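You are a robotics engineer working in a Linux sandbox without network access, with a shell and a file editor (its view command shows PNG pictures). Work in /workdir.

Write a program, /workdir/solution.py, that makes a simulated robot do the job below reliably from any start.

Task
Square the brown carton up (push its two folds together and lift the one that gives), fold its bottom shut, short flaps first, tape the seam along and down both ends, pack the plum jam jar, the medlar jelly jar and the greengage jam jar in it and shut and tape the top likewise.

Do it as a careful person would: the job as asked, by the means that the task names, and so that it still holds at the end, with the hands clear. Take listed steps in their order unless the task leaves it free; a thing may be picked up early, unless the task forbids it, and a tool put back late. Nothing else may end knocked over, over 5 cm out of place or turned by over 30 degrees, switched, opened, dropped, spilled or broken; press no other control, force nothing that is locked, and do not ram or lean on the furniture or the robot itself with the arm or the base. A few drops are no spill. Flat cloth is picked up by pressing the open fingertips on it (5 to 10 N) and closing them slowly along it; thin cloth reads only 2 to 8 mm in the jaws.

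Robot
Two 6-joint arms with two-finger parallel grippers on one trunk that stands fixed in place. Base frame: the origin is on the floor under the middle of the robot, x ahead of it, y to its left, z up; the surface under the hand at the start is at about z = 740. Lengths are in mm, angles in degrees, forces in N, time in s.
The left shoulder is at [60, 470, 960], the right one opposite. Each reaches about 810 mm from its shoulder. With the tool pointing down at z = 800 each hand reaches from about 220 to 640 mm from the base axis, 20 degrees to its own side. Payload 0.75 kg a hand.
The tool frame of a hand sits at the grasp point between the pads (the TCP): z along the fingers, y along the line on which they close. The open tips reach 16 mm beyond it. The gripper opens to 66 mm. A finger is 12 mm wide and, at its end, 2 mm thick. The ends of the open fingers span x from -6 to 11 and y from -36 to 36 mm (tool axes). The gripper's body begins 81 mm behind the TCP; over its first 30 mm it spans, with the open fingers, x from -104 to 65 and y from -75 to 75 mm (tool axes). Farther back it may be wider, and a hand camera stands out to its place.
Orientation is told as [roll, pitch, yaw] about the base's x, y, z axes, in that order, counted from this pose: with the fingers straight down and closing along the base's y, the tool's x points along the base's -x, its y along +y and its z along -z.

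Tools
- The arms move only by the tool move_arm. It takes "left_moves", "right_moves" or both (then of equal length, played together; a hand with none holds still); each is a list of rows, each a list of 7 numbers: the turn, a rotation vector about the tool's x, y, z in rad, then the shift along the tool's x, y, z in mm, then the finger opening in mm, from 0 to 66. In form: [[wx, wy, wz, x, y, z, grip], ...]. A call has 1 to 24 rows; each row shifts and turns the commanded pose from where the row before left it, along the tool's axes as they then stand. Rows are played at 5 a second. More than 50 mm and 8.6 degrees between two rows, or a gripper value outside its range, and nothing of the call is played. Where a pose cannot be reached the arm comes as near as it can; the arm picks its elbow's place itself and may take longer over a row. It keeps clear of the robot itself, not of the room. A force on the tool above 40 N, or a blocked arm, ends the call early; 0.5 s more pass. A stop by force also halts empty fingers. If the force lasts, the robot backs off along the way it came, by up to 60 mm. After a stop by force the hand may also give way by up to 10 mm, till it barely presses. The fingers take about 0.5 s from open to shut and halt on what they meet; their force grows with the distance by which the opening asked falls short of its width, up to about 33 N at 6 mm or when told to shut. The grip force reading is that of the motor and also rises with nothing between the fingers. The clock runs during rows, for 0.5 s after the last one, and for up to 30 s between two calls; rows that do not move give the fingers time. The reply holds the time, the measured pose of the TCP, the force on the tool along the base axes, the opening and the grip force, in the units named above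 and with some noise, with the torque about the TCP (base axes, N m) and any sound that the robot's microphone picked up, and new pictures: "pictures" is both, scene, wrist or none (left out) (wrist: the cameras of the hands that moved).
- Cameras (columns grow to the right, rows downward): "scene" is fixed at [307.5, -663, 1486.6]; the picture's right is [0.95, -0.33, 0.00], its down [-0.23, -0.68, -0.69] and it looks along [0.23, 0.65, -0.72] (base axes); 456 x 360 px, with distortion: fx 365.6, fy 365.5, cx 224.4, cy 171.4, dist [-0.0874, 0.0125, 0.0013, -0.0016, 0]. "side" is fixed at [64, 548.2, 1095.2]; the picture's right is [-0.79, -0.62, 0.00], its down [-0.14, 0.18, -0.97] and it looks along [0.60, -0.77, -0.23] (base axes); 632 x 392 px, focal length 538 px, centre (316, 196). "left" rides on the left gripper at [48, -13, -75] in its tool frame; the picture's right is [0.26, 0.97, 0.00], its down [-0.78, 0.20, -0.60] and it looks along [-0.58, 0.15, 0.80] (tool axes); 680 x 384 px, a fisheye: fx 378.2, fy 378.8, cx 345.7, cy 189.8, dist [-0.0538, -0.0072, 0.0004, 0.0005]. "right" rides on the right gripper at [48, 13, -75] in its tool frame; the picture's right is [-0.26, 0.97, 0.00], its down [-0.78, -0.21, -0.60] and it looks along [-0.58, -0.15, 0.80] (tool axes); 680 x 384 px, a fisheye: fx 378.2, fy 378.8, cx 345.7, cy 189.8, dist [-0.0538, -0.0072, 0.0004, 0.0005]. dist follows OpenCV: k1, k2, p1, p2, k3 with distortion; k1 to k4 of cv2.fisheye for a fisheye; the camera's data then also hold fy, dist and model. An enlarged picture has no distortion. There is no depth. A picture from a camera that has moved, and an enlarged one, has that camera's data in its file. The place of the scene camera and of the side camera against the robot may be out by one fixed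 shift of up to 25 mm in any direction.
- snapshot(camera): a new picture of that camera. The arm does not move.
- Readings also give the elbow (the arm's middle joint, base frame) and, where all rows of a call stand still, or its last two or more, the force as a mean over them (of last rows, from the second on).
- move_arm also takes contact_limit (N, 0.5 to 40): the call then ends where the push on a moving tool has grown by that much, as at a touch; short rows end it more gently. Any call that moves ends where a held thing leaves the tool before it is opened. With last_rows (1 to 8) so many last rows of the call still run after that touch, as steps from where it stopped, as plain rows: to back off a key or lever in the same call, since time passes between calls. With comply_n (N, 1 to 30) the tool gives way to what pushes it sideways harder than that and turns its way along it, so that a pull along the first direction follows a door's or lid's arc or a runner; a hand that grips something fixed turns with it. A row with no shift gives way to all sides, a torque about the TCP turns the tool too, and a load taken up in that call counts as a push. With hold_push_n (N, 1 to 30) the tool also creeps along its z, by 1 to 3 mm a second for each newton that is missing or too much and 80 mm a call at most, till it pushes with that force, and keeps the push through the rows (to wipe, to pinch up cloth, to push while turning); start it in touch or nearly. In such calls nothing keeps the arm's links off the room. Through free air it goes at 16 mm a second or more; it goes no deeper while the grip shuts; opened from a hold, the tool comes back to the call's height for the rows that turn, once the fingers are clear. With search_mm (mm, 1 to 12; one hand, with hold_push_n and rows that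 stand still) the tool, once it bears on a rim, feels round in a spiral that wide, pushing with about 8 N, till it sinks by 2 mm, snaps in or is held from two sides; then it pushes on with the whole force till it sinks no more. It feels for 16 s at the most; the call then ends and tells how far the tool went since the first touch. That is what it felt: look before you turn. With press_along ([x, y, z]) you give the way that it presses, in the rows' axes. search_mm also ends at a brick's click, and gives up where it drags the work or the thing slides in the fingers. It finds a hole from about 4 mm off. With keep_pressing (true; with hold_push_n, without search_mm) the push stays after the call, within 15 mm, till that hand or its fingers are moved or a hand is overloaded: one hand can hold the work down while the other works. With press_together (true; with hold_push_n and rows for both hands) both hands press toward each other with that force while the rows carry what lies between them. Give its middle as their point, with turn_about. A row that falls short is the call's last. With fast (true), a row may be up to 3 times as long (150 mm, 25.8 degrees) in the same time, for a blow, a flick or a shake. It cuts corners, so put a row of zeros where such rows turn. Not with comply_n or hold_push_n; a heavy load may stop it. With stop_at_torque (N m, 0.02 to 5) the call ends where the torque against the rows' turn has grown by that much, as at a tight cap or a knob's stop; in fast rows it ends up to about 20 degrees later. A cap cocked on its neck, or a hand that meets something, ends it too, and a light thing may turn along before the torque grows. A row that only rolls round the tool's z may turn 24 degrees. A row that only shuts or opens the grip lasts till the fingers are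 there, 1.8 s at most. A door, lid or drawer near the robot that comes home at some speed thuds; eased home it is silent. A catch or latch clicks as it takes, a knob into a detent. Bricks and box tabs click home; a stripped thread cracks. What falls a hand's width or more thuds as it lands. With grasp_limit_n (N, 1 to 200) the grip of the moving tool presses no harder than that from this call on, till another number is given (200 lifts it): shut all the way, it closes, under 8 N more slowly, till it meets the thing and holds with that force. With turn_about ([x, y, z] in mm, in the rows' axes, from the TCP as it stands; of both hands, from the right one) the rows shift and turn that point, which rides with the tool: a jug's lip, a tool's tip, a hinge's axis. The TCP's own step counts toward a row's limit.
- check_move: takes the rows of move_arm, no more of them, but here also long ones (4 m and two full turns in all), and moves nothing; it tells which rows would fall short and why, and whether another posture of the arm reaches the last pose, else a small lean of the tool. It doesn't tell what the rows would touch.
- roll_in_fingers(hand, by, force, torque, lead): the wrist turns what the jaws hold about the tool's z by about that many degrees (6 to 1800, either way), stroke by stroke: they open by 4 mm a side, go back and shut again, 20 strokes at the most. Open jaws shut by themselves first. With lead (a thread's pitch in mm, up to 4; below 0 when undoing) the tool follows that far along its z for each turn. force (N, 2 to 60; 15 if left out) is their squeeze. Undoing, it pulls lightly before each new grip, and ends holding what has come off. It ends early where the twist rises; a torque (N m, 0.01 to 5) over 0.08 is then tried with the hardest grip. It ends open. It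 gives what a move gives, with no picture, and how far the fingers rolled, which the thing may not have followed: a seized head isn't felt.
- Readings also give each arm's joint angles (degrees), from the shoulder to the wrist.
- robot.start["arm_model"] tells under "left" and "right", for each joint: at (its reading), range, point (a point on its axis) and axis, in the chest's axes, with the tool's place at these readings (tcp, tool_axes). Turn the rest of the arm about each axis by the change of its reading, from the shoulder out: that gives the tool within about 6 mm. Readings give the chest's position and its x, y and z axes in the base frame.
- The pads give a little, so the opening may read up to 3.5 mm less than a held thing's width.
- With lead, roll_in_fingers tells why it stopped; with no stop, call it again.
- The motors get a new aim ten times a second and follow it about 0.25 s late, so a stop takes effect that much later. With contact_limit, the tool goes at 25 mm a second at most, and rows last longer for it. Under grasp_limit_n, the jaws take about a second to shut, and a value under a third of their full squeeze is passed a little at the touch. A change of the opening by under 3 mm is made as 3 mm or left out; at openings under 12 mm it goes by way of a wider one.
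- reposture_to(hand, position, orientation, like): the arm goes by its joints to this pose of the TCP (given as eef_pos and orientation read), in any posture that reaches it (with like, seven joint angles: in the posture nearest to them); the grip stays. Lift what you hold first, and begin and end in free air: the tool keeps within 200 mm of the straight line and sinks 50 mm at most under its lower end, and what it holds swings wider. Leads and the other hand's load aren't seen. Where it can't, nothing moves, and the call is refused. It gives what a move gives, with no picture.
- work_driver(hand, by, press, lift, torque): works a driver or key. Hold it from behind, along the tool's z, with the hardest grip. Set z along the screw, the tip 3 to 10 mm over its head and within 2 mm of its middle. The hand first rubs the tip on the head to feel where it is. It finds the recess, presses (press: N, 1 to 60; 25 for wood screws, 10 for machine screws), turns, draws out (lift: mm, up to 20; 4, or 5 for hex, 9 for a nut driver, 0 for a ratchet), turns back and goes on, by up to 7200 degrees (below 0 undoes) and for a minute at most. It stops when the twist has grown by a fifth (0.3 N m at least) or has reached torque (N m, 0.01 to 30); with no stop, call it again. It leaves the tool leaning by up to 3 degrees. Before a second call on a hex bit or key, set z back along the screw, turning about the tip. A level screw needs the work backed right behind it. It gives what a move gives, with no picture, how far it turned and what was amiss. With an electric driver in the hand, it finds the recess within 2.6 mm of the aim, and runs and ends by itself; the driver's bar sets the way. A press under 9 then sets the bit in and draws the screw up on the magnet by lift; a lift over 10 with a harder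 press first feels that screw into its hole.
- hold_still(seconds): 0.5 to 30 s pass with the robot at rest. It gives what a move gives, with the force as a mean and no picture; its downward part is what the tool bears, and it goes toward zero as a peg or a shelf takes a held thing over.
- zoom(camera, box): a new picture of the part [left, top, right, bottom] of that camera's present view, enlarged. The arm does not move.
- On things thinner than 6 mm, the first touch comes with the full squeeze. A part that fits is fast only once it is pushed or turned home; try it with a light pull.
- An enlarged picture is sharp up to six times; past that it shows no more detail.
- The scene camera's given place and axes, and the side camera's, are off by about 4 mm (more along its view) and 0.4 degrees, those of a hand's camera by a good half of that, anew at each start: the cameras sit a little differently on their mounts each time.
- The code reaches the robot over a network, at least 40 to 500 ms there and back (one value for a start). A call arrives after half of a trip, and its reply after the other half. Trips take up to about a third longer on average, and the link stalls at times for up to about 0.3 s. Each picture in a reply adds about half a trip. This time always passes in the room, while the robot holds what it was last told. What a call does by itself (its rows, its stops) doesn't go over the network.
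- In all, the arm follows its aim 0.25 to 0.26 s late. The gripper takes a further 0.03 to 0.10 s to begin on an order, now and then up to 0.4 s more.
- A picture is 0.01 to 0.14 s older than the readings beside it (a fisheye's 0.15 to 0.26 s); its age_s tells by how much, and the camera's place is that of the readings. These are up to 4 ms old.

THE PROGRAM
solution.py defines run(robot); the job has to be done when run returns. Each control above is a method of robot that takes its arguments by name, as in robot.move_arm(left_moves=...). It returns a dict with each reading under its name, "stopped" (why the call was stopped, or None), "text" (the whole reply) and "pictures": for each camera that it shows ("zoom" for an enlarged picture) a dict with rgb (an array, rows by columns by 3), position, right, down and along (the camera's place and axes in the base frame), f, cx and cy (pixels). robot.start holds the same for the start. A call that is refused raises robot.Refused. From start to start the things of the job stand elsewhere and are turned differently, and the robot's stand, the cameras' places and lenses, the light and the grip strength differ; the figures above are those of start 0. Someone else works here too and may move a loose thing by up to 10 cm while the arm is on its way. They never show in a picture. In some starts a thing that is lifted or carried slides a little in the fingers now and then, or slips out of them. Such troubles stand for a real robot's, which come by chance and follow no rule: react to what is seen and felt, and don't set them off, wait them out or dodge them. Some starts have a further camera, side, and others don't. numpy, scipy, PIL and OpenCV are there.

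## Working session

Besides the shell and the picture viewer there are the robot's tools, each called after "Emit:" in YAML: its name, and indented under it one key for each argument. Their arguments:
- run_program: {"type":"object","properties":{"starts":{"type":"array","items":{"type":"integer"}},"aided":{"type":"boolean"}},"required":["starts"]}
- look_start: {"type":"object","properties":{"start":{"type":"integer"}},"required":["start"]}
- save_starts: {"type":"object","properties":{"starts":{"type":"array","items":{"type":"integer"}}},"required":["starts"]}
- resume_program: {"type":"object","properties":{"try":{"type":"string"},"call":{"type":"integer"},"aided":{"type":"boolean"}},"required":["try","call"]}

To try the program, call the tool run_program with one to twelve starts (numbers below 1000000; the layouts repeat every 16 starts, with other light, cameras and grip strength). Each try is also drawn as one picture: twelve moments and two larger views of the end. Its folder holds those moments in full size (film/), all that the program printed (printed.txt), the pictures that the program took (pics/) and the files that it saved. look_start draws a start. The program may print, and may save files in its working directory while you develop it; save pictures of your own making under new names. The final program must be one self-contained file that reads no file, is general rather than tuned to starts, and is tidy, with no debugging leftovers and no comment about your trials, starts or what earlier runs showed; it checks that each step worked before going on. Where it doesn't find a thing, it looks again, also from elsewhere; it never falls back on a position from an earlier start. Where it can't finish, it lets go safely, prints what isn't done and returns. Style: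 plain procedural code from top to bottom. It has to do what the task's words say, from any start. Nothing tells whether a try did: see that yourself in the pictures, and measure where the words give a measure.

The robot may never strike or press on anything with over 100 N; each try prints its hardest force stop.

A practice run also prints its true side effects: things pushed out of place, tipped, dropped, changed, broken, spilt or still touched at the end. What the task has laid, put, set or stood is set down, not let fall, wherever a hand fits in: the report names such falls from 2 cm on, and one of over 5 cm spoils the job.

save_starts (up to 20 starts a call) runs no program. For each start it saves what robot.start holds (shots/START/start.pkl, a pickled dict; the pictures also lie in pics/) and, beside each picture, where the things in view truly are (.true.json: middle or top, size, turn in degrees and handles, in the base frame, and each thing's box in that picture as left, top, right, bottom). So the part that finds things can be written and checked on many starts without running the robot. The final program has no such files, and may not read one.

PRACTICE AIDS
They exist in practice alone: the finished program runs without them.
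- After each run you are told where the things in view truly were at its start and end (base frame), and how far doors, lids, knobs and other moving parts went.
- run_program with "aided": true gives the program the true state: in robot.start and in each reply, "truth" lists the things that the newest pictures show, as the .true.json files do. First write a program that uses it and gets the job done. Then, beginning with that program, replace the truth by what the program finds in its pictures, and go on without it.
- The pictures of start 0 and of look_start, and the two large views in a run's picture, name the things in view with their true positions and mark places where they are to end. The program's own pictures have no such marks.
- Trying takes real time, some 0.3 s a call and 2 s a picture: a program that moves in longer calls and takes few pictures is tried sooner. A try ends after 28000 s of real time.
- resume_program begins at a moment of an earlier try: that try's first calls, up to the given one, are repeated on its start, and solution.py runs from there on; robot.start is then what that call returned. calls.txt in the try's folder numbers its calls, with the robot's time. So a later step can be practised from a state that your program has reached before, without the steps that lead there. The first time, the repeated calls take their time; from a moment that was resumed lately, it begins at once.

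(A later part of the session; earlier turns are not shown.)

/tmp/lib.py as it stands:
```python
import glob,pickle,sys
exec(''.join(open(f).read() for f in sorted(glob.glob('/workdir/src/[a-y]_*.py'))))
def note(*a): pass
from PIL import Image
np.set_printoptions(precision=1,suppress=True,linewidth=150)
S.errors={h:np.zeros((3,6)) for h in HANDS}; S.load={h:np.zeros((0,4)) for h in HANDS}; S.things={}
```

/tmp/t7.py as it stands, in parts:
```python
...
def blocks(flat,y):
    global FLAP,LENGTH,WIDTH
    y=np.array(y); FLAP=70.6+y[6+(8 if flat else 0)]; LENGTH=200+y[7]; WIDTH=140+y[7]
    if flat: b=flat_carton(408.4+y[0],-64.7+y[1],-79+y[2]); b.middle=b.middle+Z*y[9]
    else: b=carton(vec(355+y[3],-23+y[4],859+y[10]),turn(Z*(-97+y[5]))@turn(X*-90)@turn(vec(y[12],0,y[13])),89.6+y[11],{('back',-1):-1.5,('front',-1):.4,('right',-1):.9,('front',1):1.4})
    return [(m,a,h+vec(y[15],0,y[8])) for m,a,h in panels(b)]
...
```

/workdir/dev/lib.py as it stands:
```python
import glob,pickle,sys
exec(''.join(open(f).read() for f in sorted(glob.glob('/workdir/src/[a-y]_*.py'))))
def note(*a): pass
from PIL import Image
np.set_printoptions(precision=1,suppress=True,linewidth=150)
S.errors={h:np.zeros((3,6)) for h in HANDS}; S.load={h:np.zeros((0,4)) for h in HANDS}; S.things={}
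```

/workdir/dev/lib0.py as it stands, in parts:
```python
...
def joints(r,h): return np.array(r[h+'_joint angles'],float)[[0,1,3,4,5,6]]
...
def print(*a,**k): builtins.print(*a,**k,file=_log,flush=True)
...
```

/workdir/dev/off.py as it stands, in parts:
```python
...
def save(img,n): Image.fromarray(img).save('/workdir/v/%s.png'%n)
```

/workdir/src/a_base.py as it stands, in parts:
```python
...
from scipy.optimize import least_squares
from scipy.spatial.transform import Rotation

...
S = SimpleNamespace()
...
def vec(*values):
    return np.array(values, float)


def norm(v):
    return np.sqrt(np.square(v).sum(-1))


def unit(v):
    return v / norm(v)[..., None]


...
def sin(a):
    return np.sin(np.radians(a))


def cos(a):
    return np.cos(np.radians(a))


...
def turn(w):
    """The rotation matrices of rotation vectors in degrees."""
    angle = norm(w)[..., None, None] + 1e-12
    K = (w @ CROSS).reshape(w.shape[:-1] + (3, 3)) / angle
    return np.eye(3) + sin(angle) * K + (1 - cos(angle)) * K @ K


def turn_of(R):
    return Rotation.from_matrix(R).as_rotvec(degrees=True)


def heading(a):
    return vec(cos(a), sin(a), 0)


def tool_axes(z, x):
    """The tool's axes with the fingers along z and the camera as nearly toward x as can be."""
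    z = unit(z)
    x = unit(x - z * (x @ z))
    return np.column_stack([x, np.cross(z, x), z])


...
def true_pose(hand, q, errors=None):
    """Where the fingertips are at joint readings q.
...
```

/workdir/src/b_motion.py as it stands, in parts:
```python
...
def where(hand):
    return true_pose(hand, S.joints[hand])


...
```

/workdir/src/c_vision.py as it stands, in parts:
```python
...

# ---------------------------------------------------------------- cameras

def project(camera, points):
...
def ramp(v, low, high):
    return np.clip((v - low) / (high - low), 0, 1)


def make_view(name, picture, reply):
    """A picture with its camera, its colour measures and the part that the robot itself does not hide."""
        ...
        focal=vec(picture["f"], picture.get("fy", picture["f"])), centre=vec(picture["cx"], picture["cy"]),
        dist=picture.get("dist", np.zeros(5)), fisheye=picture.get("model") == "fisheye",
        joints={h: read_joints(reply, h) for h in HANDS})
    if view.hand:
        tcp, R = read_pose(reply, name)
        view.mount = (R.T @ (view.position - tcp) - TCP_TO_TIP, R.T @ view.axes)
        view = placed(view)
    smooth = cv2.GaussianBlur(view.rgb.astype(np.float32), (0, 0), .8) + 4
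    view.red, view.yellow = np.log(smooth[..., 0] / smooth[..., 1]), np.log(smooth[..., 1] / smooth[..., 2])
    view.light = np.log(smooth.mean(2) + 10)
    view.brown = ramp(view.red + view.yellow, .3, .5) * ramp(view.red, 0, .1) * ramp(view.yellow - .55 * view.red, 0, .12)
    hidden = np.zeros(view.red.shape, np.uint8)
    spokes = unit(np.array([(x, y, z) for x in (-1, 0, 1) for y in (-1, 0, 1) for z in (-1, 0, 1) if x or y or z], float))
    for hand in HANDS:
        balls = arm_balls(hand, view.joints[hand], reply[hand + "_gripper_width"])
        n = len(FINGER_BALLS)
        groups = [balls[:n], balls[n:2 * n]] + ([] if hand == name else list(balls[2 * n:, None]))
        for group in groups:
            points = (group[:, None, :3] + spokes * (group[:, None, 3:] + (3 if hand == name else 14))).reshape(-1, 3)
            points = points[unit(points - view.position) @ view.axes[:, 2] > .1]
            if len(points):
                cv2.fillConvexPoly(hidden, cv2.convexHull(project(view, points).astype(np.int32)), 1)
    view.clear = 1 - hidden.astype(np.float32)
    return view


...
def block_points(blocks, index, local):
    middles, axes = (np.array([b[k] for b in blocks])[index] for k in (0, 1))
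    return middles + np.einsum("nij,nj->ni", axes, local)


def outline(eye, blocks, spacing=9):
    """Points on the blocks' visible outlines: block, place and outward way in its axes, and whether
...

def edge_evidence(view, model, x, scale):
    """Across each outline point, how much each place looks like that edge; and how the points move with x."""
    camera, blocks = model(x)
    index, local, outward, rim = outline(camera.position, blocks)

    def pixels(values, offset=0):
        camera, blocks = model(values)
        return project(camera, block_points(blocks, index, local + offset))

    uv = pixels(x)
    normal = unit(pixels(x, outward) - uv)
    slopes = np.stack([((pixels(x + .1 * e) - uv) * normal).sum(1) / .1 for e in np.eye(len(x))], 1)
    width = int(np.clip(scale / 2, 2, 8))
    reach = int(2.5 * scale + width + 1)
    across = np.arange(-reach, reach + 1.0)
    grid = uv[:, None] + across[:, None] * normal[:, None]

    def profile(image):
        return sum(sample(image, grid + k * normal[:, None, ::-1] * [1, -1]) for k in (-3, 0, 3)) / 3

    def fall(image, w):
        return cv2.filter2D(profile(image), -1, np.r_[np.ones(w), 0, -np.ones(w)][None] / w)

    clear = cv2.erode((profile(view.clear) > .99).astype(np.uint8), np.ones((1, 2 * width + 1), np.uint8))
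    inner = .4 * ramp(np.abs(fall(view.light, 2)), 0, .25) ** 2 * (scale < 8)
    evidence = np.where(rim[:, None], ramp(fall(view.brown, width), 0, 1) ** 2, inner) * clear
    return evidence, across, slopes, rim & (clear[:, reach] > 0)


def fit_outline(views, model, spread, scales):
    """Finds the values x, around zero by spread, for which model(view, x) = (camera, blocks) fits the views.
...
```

View /workdir/v/a.png

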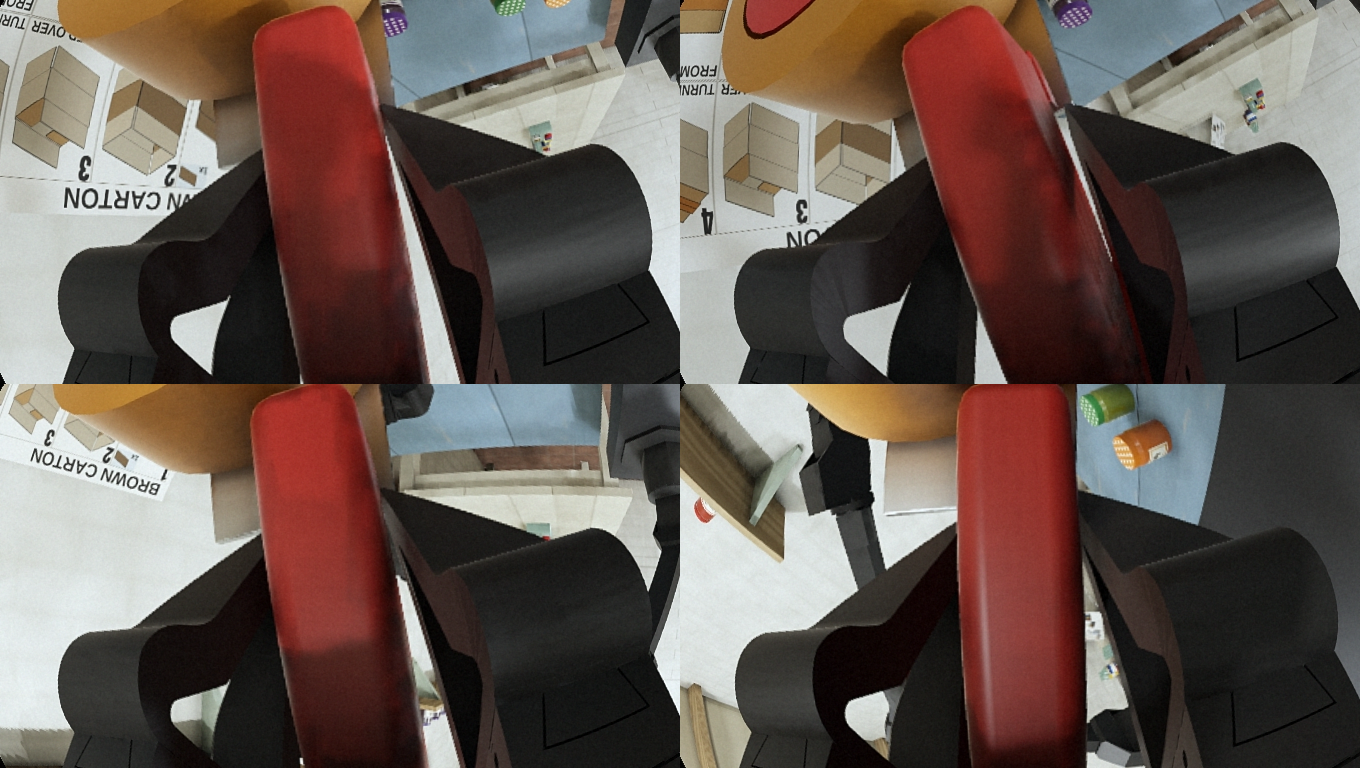

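```bash
cd /workdir; python3 - <<'E'
s=open('src/c_vision.py').read()
s=s.replace('''# ---------------------------------------------------------------- cameras
''','''# ---------------------------------------------------------------- the other things' models

SPOKES = unit(np.array([(x, y, z) for x in (-1, 0, 1) for y in (-1, 0, 1) for z in (-1, 0, 1) if x or y or z], float))


def drum(middle, radius, half_height):
    """Points that span an upright cylinder."""
    return np.array([middle + heading(a) * radius + Z * z for a in range(0, 360, 12) for z in (half_height, -half_height)])


def bar(middle, half, rounding):
    """Points that span a block with rounded edges."""
    return np.array([middle + (half - rounding) * corner + spoke * rounding for corner in np.sign(SPOKES[SPOKES.all(1)])
                     for spoke in SPOKES if (spoke * corner >= 0).all()])


# The tape gun's frame has its origin in the roller, x from the handle to the nose and z along the roller, up as it lies.
GUN_PARTS = [(bar(vec(-228.5, 32, -3), vec(63.5, 9, 17), 4), "red"), (drum(vec(-104, 59, 0), 54, 24), "orange")]
GUN_HUB = (drum(vec(-104, 59, 25), 37, 1), "red")


def solids(pose, parts):
    return [(*pose, points, tone) for points, tone in parts]


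# ---------------------------------------------------------------- cameras
''')
s=s.replace('''    spokes = unit(np.array([(x, y, z) for x in (-1, 0, 1) for y in (-1, 0, 1) for z in (-1, 0, 1) if x or y or z], float))
''','').replace("+ spokes *","+ SPOKES *")
old=s[s.index("    view.red, view.yellow ="):s.index("    hidden = np.zeros")]
s=s.replace(old,'''    red, yellow = np.log(smooth[..., 0] / smooth[..., 1]), np.log(smooth[..., 1] / smooth[..., 2])
    view.light, warm = np.log(smooth.mean(2) + 10), ramp(red, 0, .1) * ramp(yellow - .55 * red, 0, .12)
    view.tones = {"brown": warm * ramp(red + yellow, .3, .5), "orange": warm * ramp(red + yellow, .7, 1.2),
                  "red": ramp(red - yellow, .15, .75) * ramp(yellow, -.35, -.15)}
''').replace("np.zeros(view.red.shape, np.uint8)","np.zeros(red.shape, np.uint8)")
s=s.replace('''def edge_evidence(''','''def silhouette(eye, shapes, spacing=4):
    """The same for convex solids, each as if it stood alone."""
    rows = []
    for i, (origin, axes, points, _) in enumerate(shapes):
        hull = ConvexHull(np.vstack([(eye - origin) @ axes, points]))
        for corners, plane in zip(hull.simplices, hull.equations):
            if 0 in corners:
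                a, b = hull.points[corners[corners > 0]]
                n = int(norm(b - a) / spacing + .75)
                rows += [(i, a + (b - a) * (k + .5) / n, plane[:3], True) for k in range(n)]
    return map(np.array, zip(*rows))


def edge_evidence(''')
s=s.replace('''    index, local, outward, rim = outline(camera.position, blocks)
''','''    plain = len(blocks[0]) == 3
    index, local, outward, rim = (outline if plain else silhouette)(camera.position, blocks)
    tones = np.array(["brown" if plain else b[3] for b in blocks])[index]
''')
s=s.replace('''    evidence = np.where(rim[:, None], ramp(fall(view.brown, width), 0, 1) ** 2, inner) * clear
''','''    outer = sum(ramp(fall(view.tones[tone], width), 0, 1) ** 2 * (tones == tone)[:, None] for tone in set(tones))
    evidence = np.where(rim[:, None], outer, inner) * clear
''')
open('src/c_vision.py','w').write(s)
s=open('src/a_base.py').read()
s=s.replace("from scipy.spatial.transform","from scipy.spatial import ConvexHull\nfrom scipy.spatial.transform")
open('src/a_base.py','w').write(s)
E
cat > /tmp/t20.py <<'E'
exec(open('/workdir/dev/lib.py').read())
D=pickle.load(open('/workdir/runs/055_start4/data.pkl','rb')); S.errors=D[0][3]
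gunP=vec(-181,32,-23); gunR=tool_axes(-Z*cos(45)+X*sin(45),X).T
V=[]
for pic,rep,tg,_ in D:
    v=make_view('right',pic,rep); v.clear=np.ones_like(v.clear); p,R=true_pose('right',v.joints['right']); v.tip=p; v.G0=R@gunR; v.true=tg; V.append(v)
def pose_of(v,x): G=v.G0@turn(x[3:6]); return v.tip+v.G0@x[:3]-G@gunP,G
def draw(v,sh):
    im=v.rgb.copy(); i,l,o,_=silhouette(v.position,sh,2)
    for u in project(v,block_points(sh,i,l)): cv2.circle(im,tuple(int(round(c)) for c in u),1,(0,255,0),-1)
    return im
if __name__=='__main__':
    W=np.zeros((768,1360,3),np.uint8)
    for k,i in enumerate((0,1,9,14)):
        v=V[i]; x,c,sh=fit_outline([v],lambda v,x:(v,solids(pose_of(v,x),GUN_PARTS)),vec(4,2,4,6,5,6),(24,16,10,6,4,2.5,1.5))
        print(x,sh,turn_of(v.G0.T@v.true[1]),v.G0.T@(v.true[0]+v.true[1]@gunP-v.tip))
        W[k//2*384:,k%2*680:][:384,:680]=draw(v,solids(pose_of(v,x),GUN_PARTS))
    Image.fromarray(W).save('/workdir/v/a.png')
E
python3 /tmp/t20.py
```

```text
[-0.5 -1.8  4.3 -5.1 -2.1 -1.2] 0.4065934065934066 [2.1 1.1 0.3] [-3.2 -0.2 -0.2]
[  0.   -1.8   8.  -12.2  -2.4   8.7] 0.36633663366336633 [-7.3 -1.   9.2] [-0.5 -0.6  1.8]
[ 0.7 -1.8  5.5 -3.6 -1.6 -0.9] 0.39080459770114945 [-0.5 -1.6 -0.4] [-1.1 -2.5  0.8]
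[-1.9 -6.1 10.8 -0.1 -3.1 -9.1] 0.6428571428571429 [ 8.5 -5.7 -9. ] [-0.8 -2.1  2.9]
```

View /workdir/v/a.png

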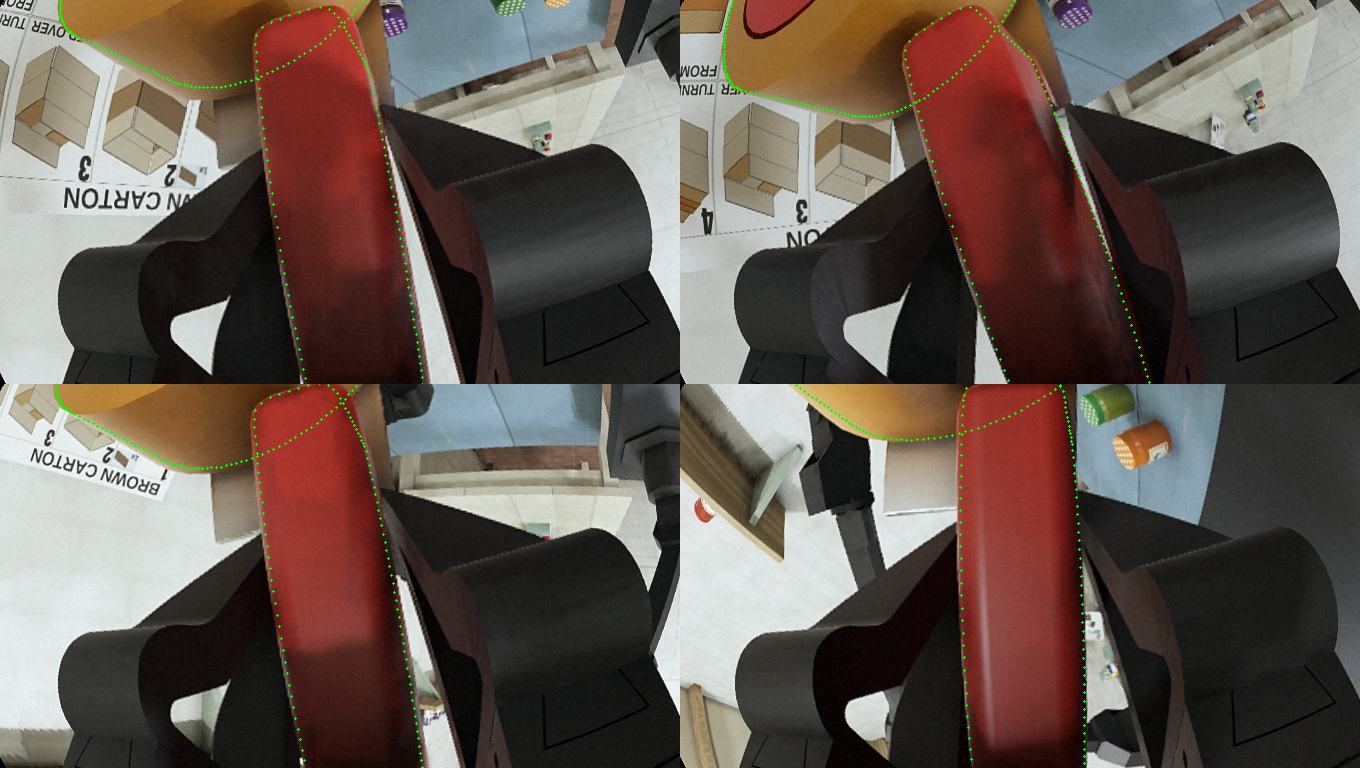

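```bash
cd /workdir; grep -n "g%d\|keep(" runs/038_start4/solution.py | tail -3 | cut -c1-220; python3 -c "
import pickle
d=pickle.load(open('/workdir/runs/038_start4/g0.pkl','rb')); print(type(d),[type(x) for x in d] if isinstance(d,(list,tuple)) else list(vars(d)) if hasattr(d,'__dict__') else list(d))"
```

```text
821:def keep(name, obj):
834:    keep('servo',SERVO)
843:        v=look('right'); keep('g%d'%n,v); shot('right','g%d'%n)
<class 'types.SimpleNamespace'> ['hand', 'rgb', 'position', 'axes', 'focal', 'centre', 'dist', 'fisheye', 'joints', 'mount', 'errors', 'red', 'yellow', 'light', 'brown', 'clear']
```

```bash
cd /workdir; cat >> dev/lib.py <<'E'
def refresh(v):
    "recompute the colour measures of an old view"
    import inspect
    pic=dict(rgb=v.rgb,position=v.position,right=v.axes[:,0],down=v.axes[:,1],along=v.axes[:,2],f=1,cx=0,cy=0)
    rep=pickle.load(open('/workdir/shots/0/start.pkl','rb')); w=make_view('scene',pic,rep); v.tones=w.tones; v.light=w.light; return v
E
cat > /tmp/t21.py <<'E'
__name__='x'
exec(open('/tmp/t20.py').read())
T=[refresh(pickle.load(open('/workdir/runs/038_start4/g%d.pkl'%i,'rb'))) for i in range(5)]
G=turn(Z*10); O=vec(439-5,-441+1.5,772)+G@vec(138.5,-50.5,0)
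for v in T: v.pose=(O,G); v.sp=vec(1.5,1.5,.7,.3,.3,.7)
for v in V: v.pose=v.true; v.sp=vec(1.2,1.2,1.2,.8,.8,.8)
s0=vec(-165,-292,32,-3,9,17,4, -104,59,0,54,24, 37,25, 0,0,0,0,0,0); ss=vec(4,4,3,4,3,4,2, 2,2,3,2,2, 5,3, 2,2,2,1,1,1)
def parts(s,hub): return [(bar(vec((s[0]+s[1])/2,s[2],s[3]),vec((s[0]-s[1])/2,s[4],s[5]),s[6]),'red'),(drum(s[7:10],s[10],s[11]),'orange')]+[(drum(vec(s[7],s[8],s[13]),s[12],.5),'red')]*hub
def model(v,s,n):
    O,G=v.pose; c=O+G@gunP
    if hasattr(v,'tip'): n=n+s[14:]
    G2=G@turn(n[3:]); return v,solids((c+G@n[:3]-G2@gunP,G2),parts(s,not hasattr(v,'tip')))
s=s0.copy(); N=[np.zeros(6) for v in V+T]
for scale in (10,6,4,2.5,2.5,1.5,1.5):
    H=np.diag(1/ss**2); g=-H@(s-s0); back=[]; rs=[]
    for v,n in zip(V+T,N):
        ev,ac,sl,rim=edge_evidence(v,lambda x:model(v,s,x),n,scale)
        # slopes for shape: move of the silhouette by support function
        sh=model(v,s,n)[1]; i,l,o,_=silhouette(v.position,sh); P=block_points(sh,i,l); ow=block_points(sh,i,l+o)-P
        nrm=project(v,P+ow*.1)-project(v,P); k=norm(nrm)/.1
        def support(sh): W=[b[0]+b[2]@b[1].T for b in sh]; return np.array([(W[a]@w).max() for a,w in zip(i,ow)])
        s1=support(sh); J=np.stack([(support(model(v,s+.1*e,n)[1])-s1)/.1*k for e in np.eye(len(s))],1)
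        lk=ev*np.exp(-.5*(ac/scale)**2); w=lk.max(1)/(lk.max(1)+.1)/(scale**2+1)/4; r=lk@ac/(lk.sum(1)+1e-9); rs.append(np.sqrt((w*r*r).sum()/w.sum()))
        A=sl.T*w@sl+np.diag(1/v.sp**2); B=J.T*w@sl; b=sl.T*w@r-n/v.sp**2; Ai=np.linalg.inv(A)
        H+=J.T*w@J-B@Ai@B.T; g+=J.T*w@r-B@Ai@b; back.append((Ai,B,b))
    d=np.linalg.solve(H,g); s+=d
    for n,(Ai,B,b) in zip(N,back): n+=Ai@(b-B.T@d)
    print(scale,s,np.mean(rs[:-5]).round(2),np.mean(rs[-5:]).round(2))
print(np.array(N)[-5:],np.std(N[:-5],0))
W=np.zeros((768,1360,3),np.uint8); A=V+T
for k,i in enumerate((1,14,len(V),len(V)+2)): W[k//2*384:,k%2*680:][:384,:680]=draw(A[i],model(A[i],s,N[i])[1])
Image.fromarray(W).save('/workdir/v/a.png')
E
time python3 /tmp/t21.py
```

```text
10 [-162.3 -291.6   33.5   -2.1   10.1   15.2    3.7 -104.4   57.7   -0.4   52.6   24.9   36.2   23.6   -0.2   -0.1    2.1   -0.3   -0.2   -0.1] 9.66 5.56
6 [-162.1 -291.6   32.8   -1.3   10.5   15.6    4.3 -104.4   57.8   -0.6   52.3   24.9   36.2   22.8   -0.2    0.8    2.    -0.3   -0.5   -0.2] 3.44 2.89
4 [-162.6 -291.6   31.9   -1.1   10.4   16.3    4.4 -104.5   58.    -0.7   52.3   24.8   36.2   22.8   -0.     1.5    1.9   -0.3   -0.6   -0.3] 2.07 1.7
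2.5 [-162.8 -291.3   31.7   -1.2   10.3   16.4    4.4 -104.6   58.1   -0.9   52.4   24.5   36.2   22.8   -0.     1.8    2.3   -0.2   -0.6   -0.3] 1.45 1.02
2.5 [-162.8 -291.4   31.5   -1.3   10.3   16.5    4.3 -104.6   58.1   -0.9   52.5   24.2   36.2   22.8   -0.1    1.9    2.4   -0.1   -0.7   -0.4] 1.3 0.9
1.5 [-162.8 -291.1   31.4   -1.3   10.3   16.4    4.3 -104.7   58.2   -1.    52.6   24.    36.2   22.8   -0.1    2.     2.5   -0.1   -0.7   -0.4] 0.81 0.58
1.5 [-162.8 -291.1   31.3   -1.3   10.3   16.4    4.3 -104.7   58.2   -1.    52.6   23.9   36.2   22.8   -0.1    2.1    2.5    0.    -0.6   -0.4] 0.76 0.54
[[-0.  -0.9 -0.3 -0.   0.1 -0. ]
 [-0.2 -0.7  0.3  0.  -0.1 -0.2]
 [ 0.7 -0.2  0.2  0.  -0.   0. ]
 [-0.1 -0.4 -0.2 -0.   0.1 -0.1]
 [-0.2  0.5 -0.4  0.   0.  -0.4]] [0.4 0.6 0.4 0.3 0.1 0.2]
real	0m11.408s
user	0m11.085s
sys	0m0.241s
```

View /workdir/v/a.png

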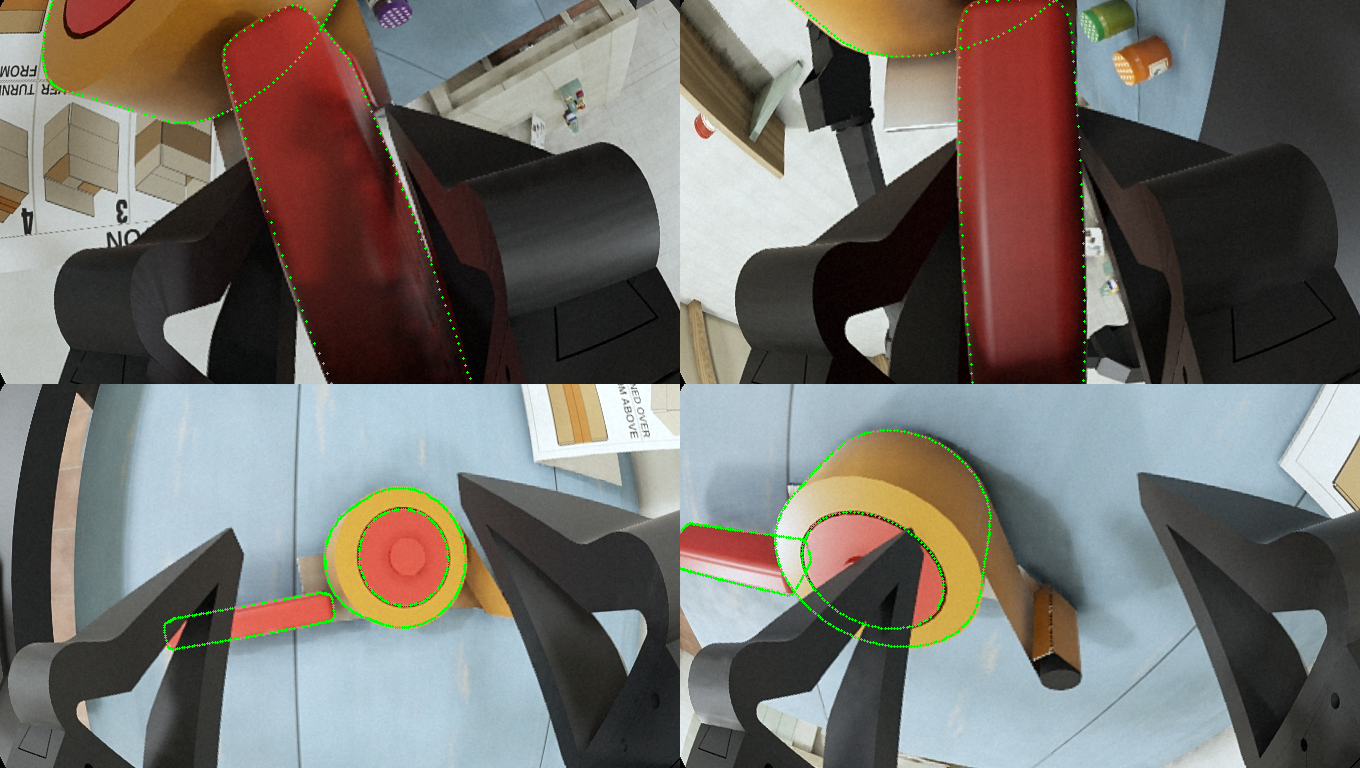

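```bash
cd /workdir; python3 - <<'E'
s=open('src/c_vision.py').read()
a=s.index("GUN_PARTS ="); b=s.index("def solids")
s=s[:a]+'''GUN_PARTS = [(bar(vec(-227, 31.3, -.3), vec(64.2, 10.3, 16.4), 4.3), "red"), (drum(vec(-104.7, 58.2, 0), 52.6, 24), "orange")]
GUN_HUB = (drum(vec(-104.7, 58.2, 23.3), 36.2, .5), "red")


'''+s[b:]
open('src/c_vision.py','w').write(s)
E
cat > /tmp/t22.py <<'E'
__name__='x'
exec(open('/tmp/t20.py').read())
import time
E=[]
for v in V:
    t=time.time()
    x,c,sh=fit_outline([v],lambda v,x:(v,solids(pose_of(v,x),GUN_PARTS)),vec(4,2,4,6,5,6),(24,16,10,6,4,2.5,1.5))
    O,G=pose_of(v,x); print(x,round(sh,2),'err',v.G0.T@(O-v.true[0]),turn_of(v.true[1].T@G),round(time.time()-t,2)); E.append(v.G0.T@(O-v.true[0]))
print(np.mean(E,0),np.std(E,0))
E
python3 /tmp/t22.py
```

```text
[-1.9  0.5  1.3 -0.8 -2.6 -1. ] 0.42 err [-1.1 -2.3 14.8] [-2.9 -3.7 -1.3] 0.04
[-1.4  0.3  3.5 -8.6 -0.8 10. ] 0.43 err [-0.9  3.7  1.4] [-1.3  0.2  0.7] 0.04
[-1.7 -0.   3.2 -7.3  1.2  8.4] 0.37 err [-0.9  6.2 -3.4] [-0.1  1.4  1.5] 0.04
[ 0.1 -0.6  3.2 -5.5 -1.9  2.6] 0.38 err [-0.5  1.5  5.9] [-0.  -1.5 -0.1] 0.04
[-0.4  1.1  3.7  1.6 -3.4 -1.1] 0.39 err [-1.7 -1.   7.1] [ 5.8 -2.4 -0.9] 0.04
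[-0.6  0.6  2.  -0.7 -4.  -1.8] 0.38 err [-2.5 -1.9 14.6] [-0.2 -4.3 -1.3] 0.04
[-0.   1.6  2.1  1.2 -1.5 -1. ] 0.44 err [-0.4  2.5  3.7] [ 1.4 -1.3 -0.2] 0.04
[-0.6  1.1  1.8  1.7 -0.4 -1.1] 0.51 err [0.2 2.2 1.1] [ 1.4 -0.7  0.1] 0.04
[-0.5  1.1  2.5  1.4 -1.1 -1.8] 0.4 err [0.6 2.9 4.4] [ 2.4 -1.3  0.2] 0.04
[-0.7  0.7  2.8  1.  -2.5 -0.8] 0.45 err [-0.3  1.1  3.9] [ 1.5 -0.9 -0.5] 0.04
[-0.8  0.3  2.6  0.7 -3.   0.5] 0.42 err [-0.5  2.7  3.3] [ 0.  -0.7  0. ] 0.04
[-0.9  0.6  2.3  0.4 -3.1  1.9] 0.49 err [0.4 2.  3.4] [ 0.5 -0.8 -0.2] 0.04
[-0.2  0.7  3.   1.9 -1.7 -0.8] 0.56 err [0.6 2.7 0.4] [ 1.8 -0.4  0. ] 0.04
[-0.3 -0.6  3.8  5.2 -4.2 -8.5] 0.59 err [ 1.6  2.8 -1. ] [-3.4  1.4  0. ] 0.04
[ 0.5 -0.9  3.9  6.5 -4.8 -8.7] 0.61 err [2.1 3.  0.1] [-2.   0.7  0.3] 0.04
[ 0.4 -1.   3.8  6.6 -5.  -8.6] 0.64 err [ 2.6  3.4 -0.6] [-1.9  0.9  0.4] 0.04
[-0.6 -0.9  3.5  4.5 -4.  -7.9] 0.54 err [-0.1  2.4 -1.3] [-2.6  1.1  0.1] 0.04
[-0.4 -1.3  3.9  1.6 -3.4 -5.6] 0.51 err [-0.4  2.   3.1] [-3.5  0.2  0.1] 0.04
[-0.1  2.   3.4] [1.2 2.  4.8]
```

```bash
cd /workdir; cat > /tmp/t23.py <<'E'
__name__='x'
exec(open('/tmp/t20.py').read())
W=np.zeros((768,1360,3),np.uint8)
for k,i in enumerate((0,5)):
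    v=V[i]; W[k*384:,:680][:384]=draw(v,solids((v.true[0]+v.true[1]@vec(0,2,1.5),v.true[1]),GUN_PARTS)); W[k*384:,680:][:384]=np.dstack([v.tones['red'],v.tones['orange'],0*v.light])*255
    im=v.rgb; print([tuple(int(c) for c in im[y,200]) for y in range(60,120,6)])
Image.fromarray(W).save('/workdir/v/a.png')
E
python3 /tmp/t23.py
```

```text
[(122, 86, 47), (122, 83, 48), (130, 90, 56), (128, 92, 60), (130, 99, 65), (137, 105, 73), (141, 111, 81), (165, 161, 150), (87, 75, 57), (115, 97, 71)]
[(119, 80, 47), (115, 81, 46), (127, 91, 57), (130, 94, 60), (137, 103, 71), (133, 105, 78), (169, 172, 165), (178, 184, 178), (180, 186, 182), (181, 185, 181)]
```

View /workdir/v/a.png

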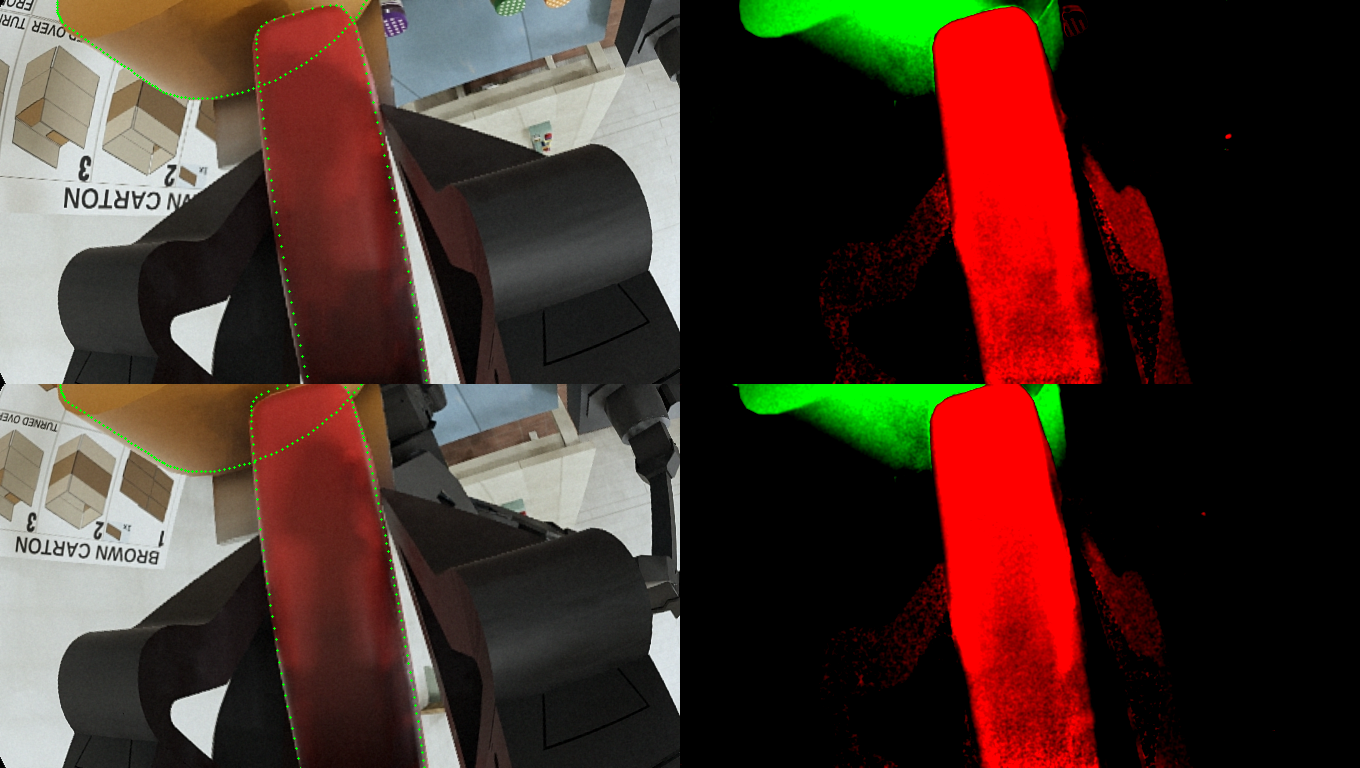

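```bash
cd /workdir; cat > /tmp/t22.py <<'E'
__name__='x'
exec(open('/tmp/t20.py').read())
GUN_PARTS[1]=(GUN_PARTS[1][0],'brown')
piv=vec(-189,31.3,-13)
def pose2(v,x):
    R=v.G0@gunR.T; G=R@turn(x[3:6])@gunR; return v.tip+v.G0@(piv-gunP)+R@x[:3]+v.G0@vec(0,-.7,-3)-G@piv,G
for sp in (vec(4,2,4,5,5,8),vec(3,1,2,1.5,4,8),vec(2,.7,1,1,4,8)):
  E=[];Xs=[]
  for v in V:
    x,c,sh=fit_outline([v],lambda v,x:(v,solids(pose2(v,x),GUN_PARTS)),sp,(24,16,10,6,4,2.5,1.5))
    O,G=pose2(v,x); E.append(np.r_[v.G0.T@(O-v.true[0]),turn_of(v.true[1].T@G),sh]); Xs.append(x)
  print(np.mean(E,0),np.std(E,0),np.array(E)[:,2],'\n',np.mean(Xs,0),np.std(Xs,0))
print(np.array(Xs)[::2])
E
python3 /tmp/t22.py
```

```text
[-0.4  2.   4.8 -0.2 -1.1 -0.2  0.7] [1.1 1.7 5.6 2.  1.7 0.5 0.1] [14.7 10.5 11.7 11.4  8.9 12.3  2.4  2.3  5.4  6.5  4.8  3.1  0.5  1.2 -1.  -1.1 -4.3 -3.2] 
 [ 3.  -1.1 -4.6 -0.6  3.1  1.5] [0.7 0.5 0.7 1.2 1.3 6.8]
[ 0.8  3.4  3.  -0.5 -0.8  0.2  0.6] [1.2 1.8 7.1 1.6 2.2 0.4 0.1] [ 14.4  10.8  11.1   9.7   6.7   9.2   2.3   2.6   4.8   5.4   4.9   3.9   1.6  -5.2  -2.9  -3.  -12.  -10.5] 
 [ 3.  -1.2 -3.4 -0.5  2.7  1. ] [0.7 0.4 0.7 0.7 1.3 6.9]
[ 3.1  5.9 -1.  -1.3 -0.   0.8  0.5] [ 2.1  1.9 10.5  1.3  3.3  0.5  0.1] [ 16.2  13.4  11.9   9.9  -2.3   9.5   1.5   1.5   1.2  -4.4   0.1   1.   -1.5 -16.6  -9.9 -11.3 -20.1 -17.4] 
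 [ 2.8 -1.1 -0.9 -0.6  2.   0. ] [0.8 0.4 0.2 0.4 1.7 6.8]
[[  1.   -1.4  -0.8  -0.4   3.8  -1.1]
 [  3.6  -0.6  -0.4  -0.2   4.4 -12.3]
 [  3.2  -1.2  -0.6  -1.5   0.9  -2. ]
 [  2.9  -1.8  -1.1  -0.5   1.   -1. ]
 [  3.2  -1.4  -1.   -1.2   0.4  -0.2]
 [  2.1  -0.9  -0.8  -0.6   2.5  -2.2]
 [  2.7  -1.3  -1.   -0.9   1.6  -0.3]
 [  3.6  -0.7  -1.   -0.3   2.6  10. ]
 [  2.6  -0.8  -1.   -0.7  -0.3  10. ]]
```

```bash
cd /workdir; cat > /tmp/t24.py <<'E'
exec(open('/tmp/t22.py').read().split('for sp')[0])
W=np.zeros((768,1360,3),np.uint8)
for k,i in enumerate((0,2,16,17)):
    v=V[i]; x,c,sh=fit_outline([v],lambda v,x:(v,solids(pose2(v,x),GUN_PARTS)),vec(4,2,4,5,5,8),(24,16,10,6,4,2.5,1.5)); print(x,np.sqrt(np.diag(c)))
    im=draw(v,solids(pose2(v,x),GUN_PARTS)); W[k//2*384:,k%2*680:][:384,:680]=im
Image.fromarray(W).save('/workdir/v/a.png')
E
python3 /tmp/t24.py
```

```text
[ 1.1 -1.4 -4.7 -1.2  2.5 -0. ] [0.3 0.2 0.9 0.6 0.8 0.6]
[  3.6  -0.7  -4.8  -1.4   3.3 -10.7] [0.3 0.3 0.8 0.5 0.7 0.5]
[ 3.3 -0.6 -4.4 -1.5  3.5  9.7] [0.5 1.  1.1 1.6 1.3 1.7]
[ 3.7  0.  -5.2 -2.3  1.6  5.4] [0.7 0.2 1.1 0.8 1.3 0.8]
```

View /workdir/v/a.png

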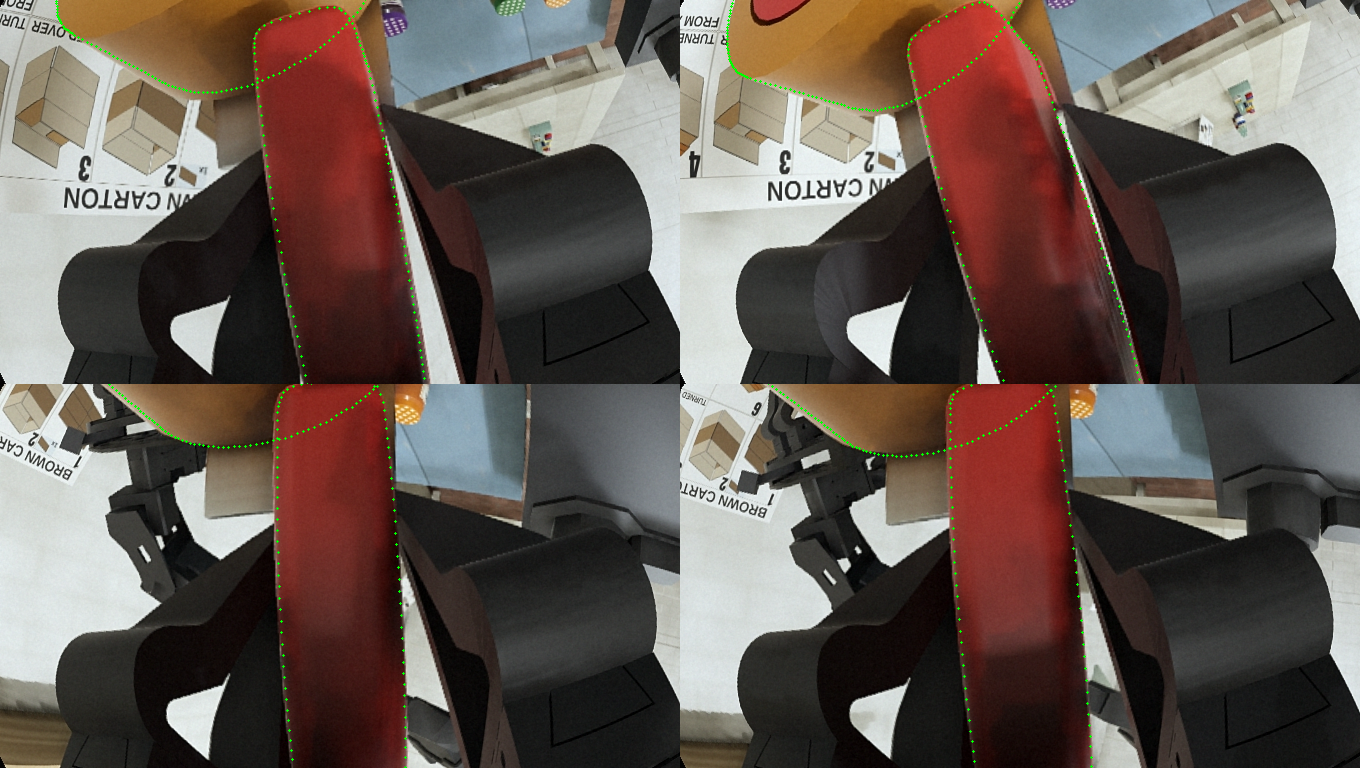

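```bash
cd /workdir; python3 - <<'E'
s=open('src/c_vision.py').read()
s=s.replace('''    evidence = np.where(rim[:, None], outer, inner) * clear
''','''    evidence = (np.where(rim[:, None], outer, inner) if plain else outer + 5 * inner * (scale < 5)) * clear
''').replace('24), "orange")]','24), "brown")]')
open('src/c_vision.py','w').write(s)
s=open('/tmp/t21.py').read().replace("'orange'","'brown'").replace("s0=vec(-165,-292,32,-3,9,17,4, -104,59,0,54,24, 37,25, 0,0,0,0,0,0)","s0=vec(-163,-291,31.3,-1.3,10.5,16.5,4, -104.7,58.2,-1,53,24, 36.2,23, 0,2,2,0,0,0)")
s=s[:s.index('W=np.zeros')]+'''
GUN_PARTS=parts(s,0)
piv=vec(-189,31.3,-13)
def pose2(v,x):
    R=v.G0@gunR.T; G=R@turn(x[3:6])@gunR; return v.tip+v.G0@(piv-gunP)+R@x[:3]+v.G0@vec(0,0,2)-G@piv,G
for sp in (vec(4,2,4,5,5,8),vec(3,1,2,1.5,4,8)):
  E=[];Xs=[]
  for v in V:
    x,c,sh=fit_outline([v],lambda v,x:(v,solids(pose2(v,x),GUN_PARTS)),sp,(24,16,10,6,4,2.5,1.5,1.5))
    O,G=pose2(v,x); E.append(np.r_[v.G0.T@(O-v.true[0]),turn_of(v.true[1].T@G),sh]); Xs.append(x)
  print(np.mean(E,0),np.std(E,0),np.array(E)[:,2],'\\n',np.mean(Xs,0),np.std(Xs,0))
'''
open('/tmp/t25.py','w').write(s)
E
python3 /tmp/t25.py | tail -12
```

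```text
2.5 [-162.8 -290.4   31.8   -1.5   10.5   15.9    4.3 -104.4   57.2   -2.1   53.8   24.6   36.6   22.6   -0.9    1.7    3.6   -0.1   -1.    -0.1] 0.96 0.63
1.5 [-162.8 -290.2   31.9   -1.5   10.5   15.8    4.2 -104.4   57.1   -2.    53.8   24.4   36.6   22.6   -1.1    1.6    3.8   -0.1   -1.    -0.1] 0.58 0.4
1.5 [-162.8 -290.2   31.9   -1.4   10.5   15.8    4.2 -104.4   57.1   -1.9   53.8   24.2   36.6   22.6   -1.1    1.6    3.8   -0.1   -1.    -0.1] 0.57 0.38
[[ 0.3 -0.9 -0.  -0.   0.   0.5]
 [-0.4  0.  -0.1 -0.   0.   0. ]
 [ 0.6 -0.2 -0.  -0.  -0.   0. ]
 [ 0.2  0.3  0.  -0.  -0.   0.1]
 [-0.1  0.6 -0.2 -0.  -0.   0. ]] [0.5 0.5 0.4 0.3 0.1 0.2]
[-1.   2.3  5.3 -0.  -0.7  0.2  0.9] [0.9 0.9 2.1 1.8 0.7 0.3 0. ] [ 7.2  7.3 10.4  4.5  2.5  6.8  5.2  7.1  4.6  4.2  5.4  4.6  4.2  2.6  1.4  6.7  4.3  6.1] 
 [ 0.4  0.  -3.3 -0.3  2.6  1.4] [0.8 0.4 0.9 1.  1.9 6.8]
[ 0.   3.5  3.9  0.2 -0.5  0.4  0.9] [0.6 0.9 3.1 1.5 0.9 0.3 0. ] [ 7.4  8.1 10.1  3.8  2.1  4.5  4.6  6.7  4.8  3.8  5.6  5.3  4.8 -1.  -1.9  0.2  0.7  0.7] 
 [ 0.4 -0.2 -2.2  0.1  2.5  1.4] [0.8 0.4 0.6 0.5 1.6 7.1]
```

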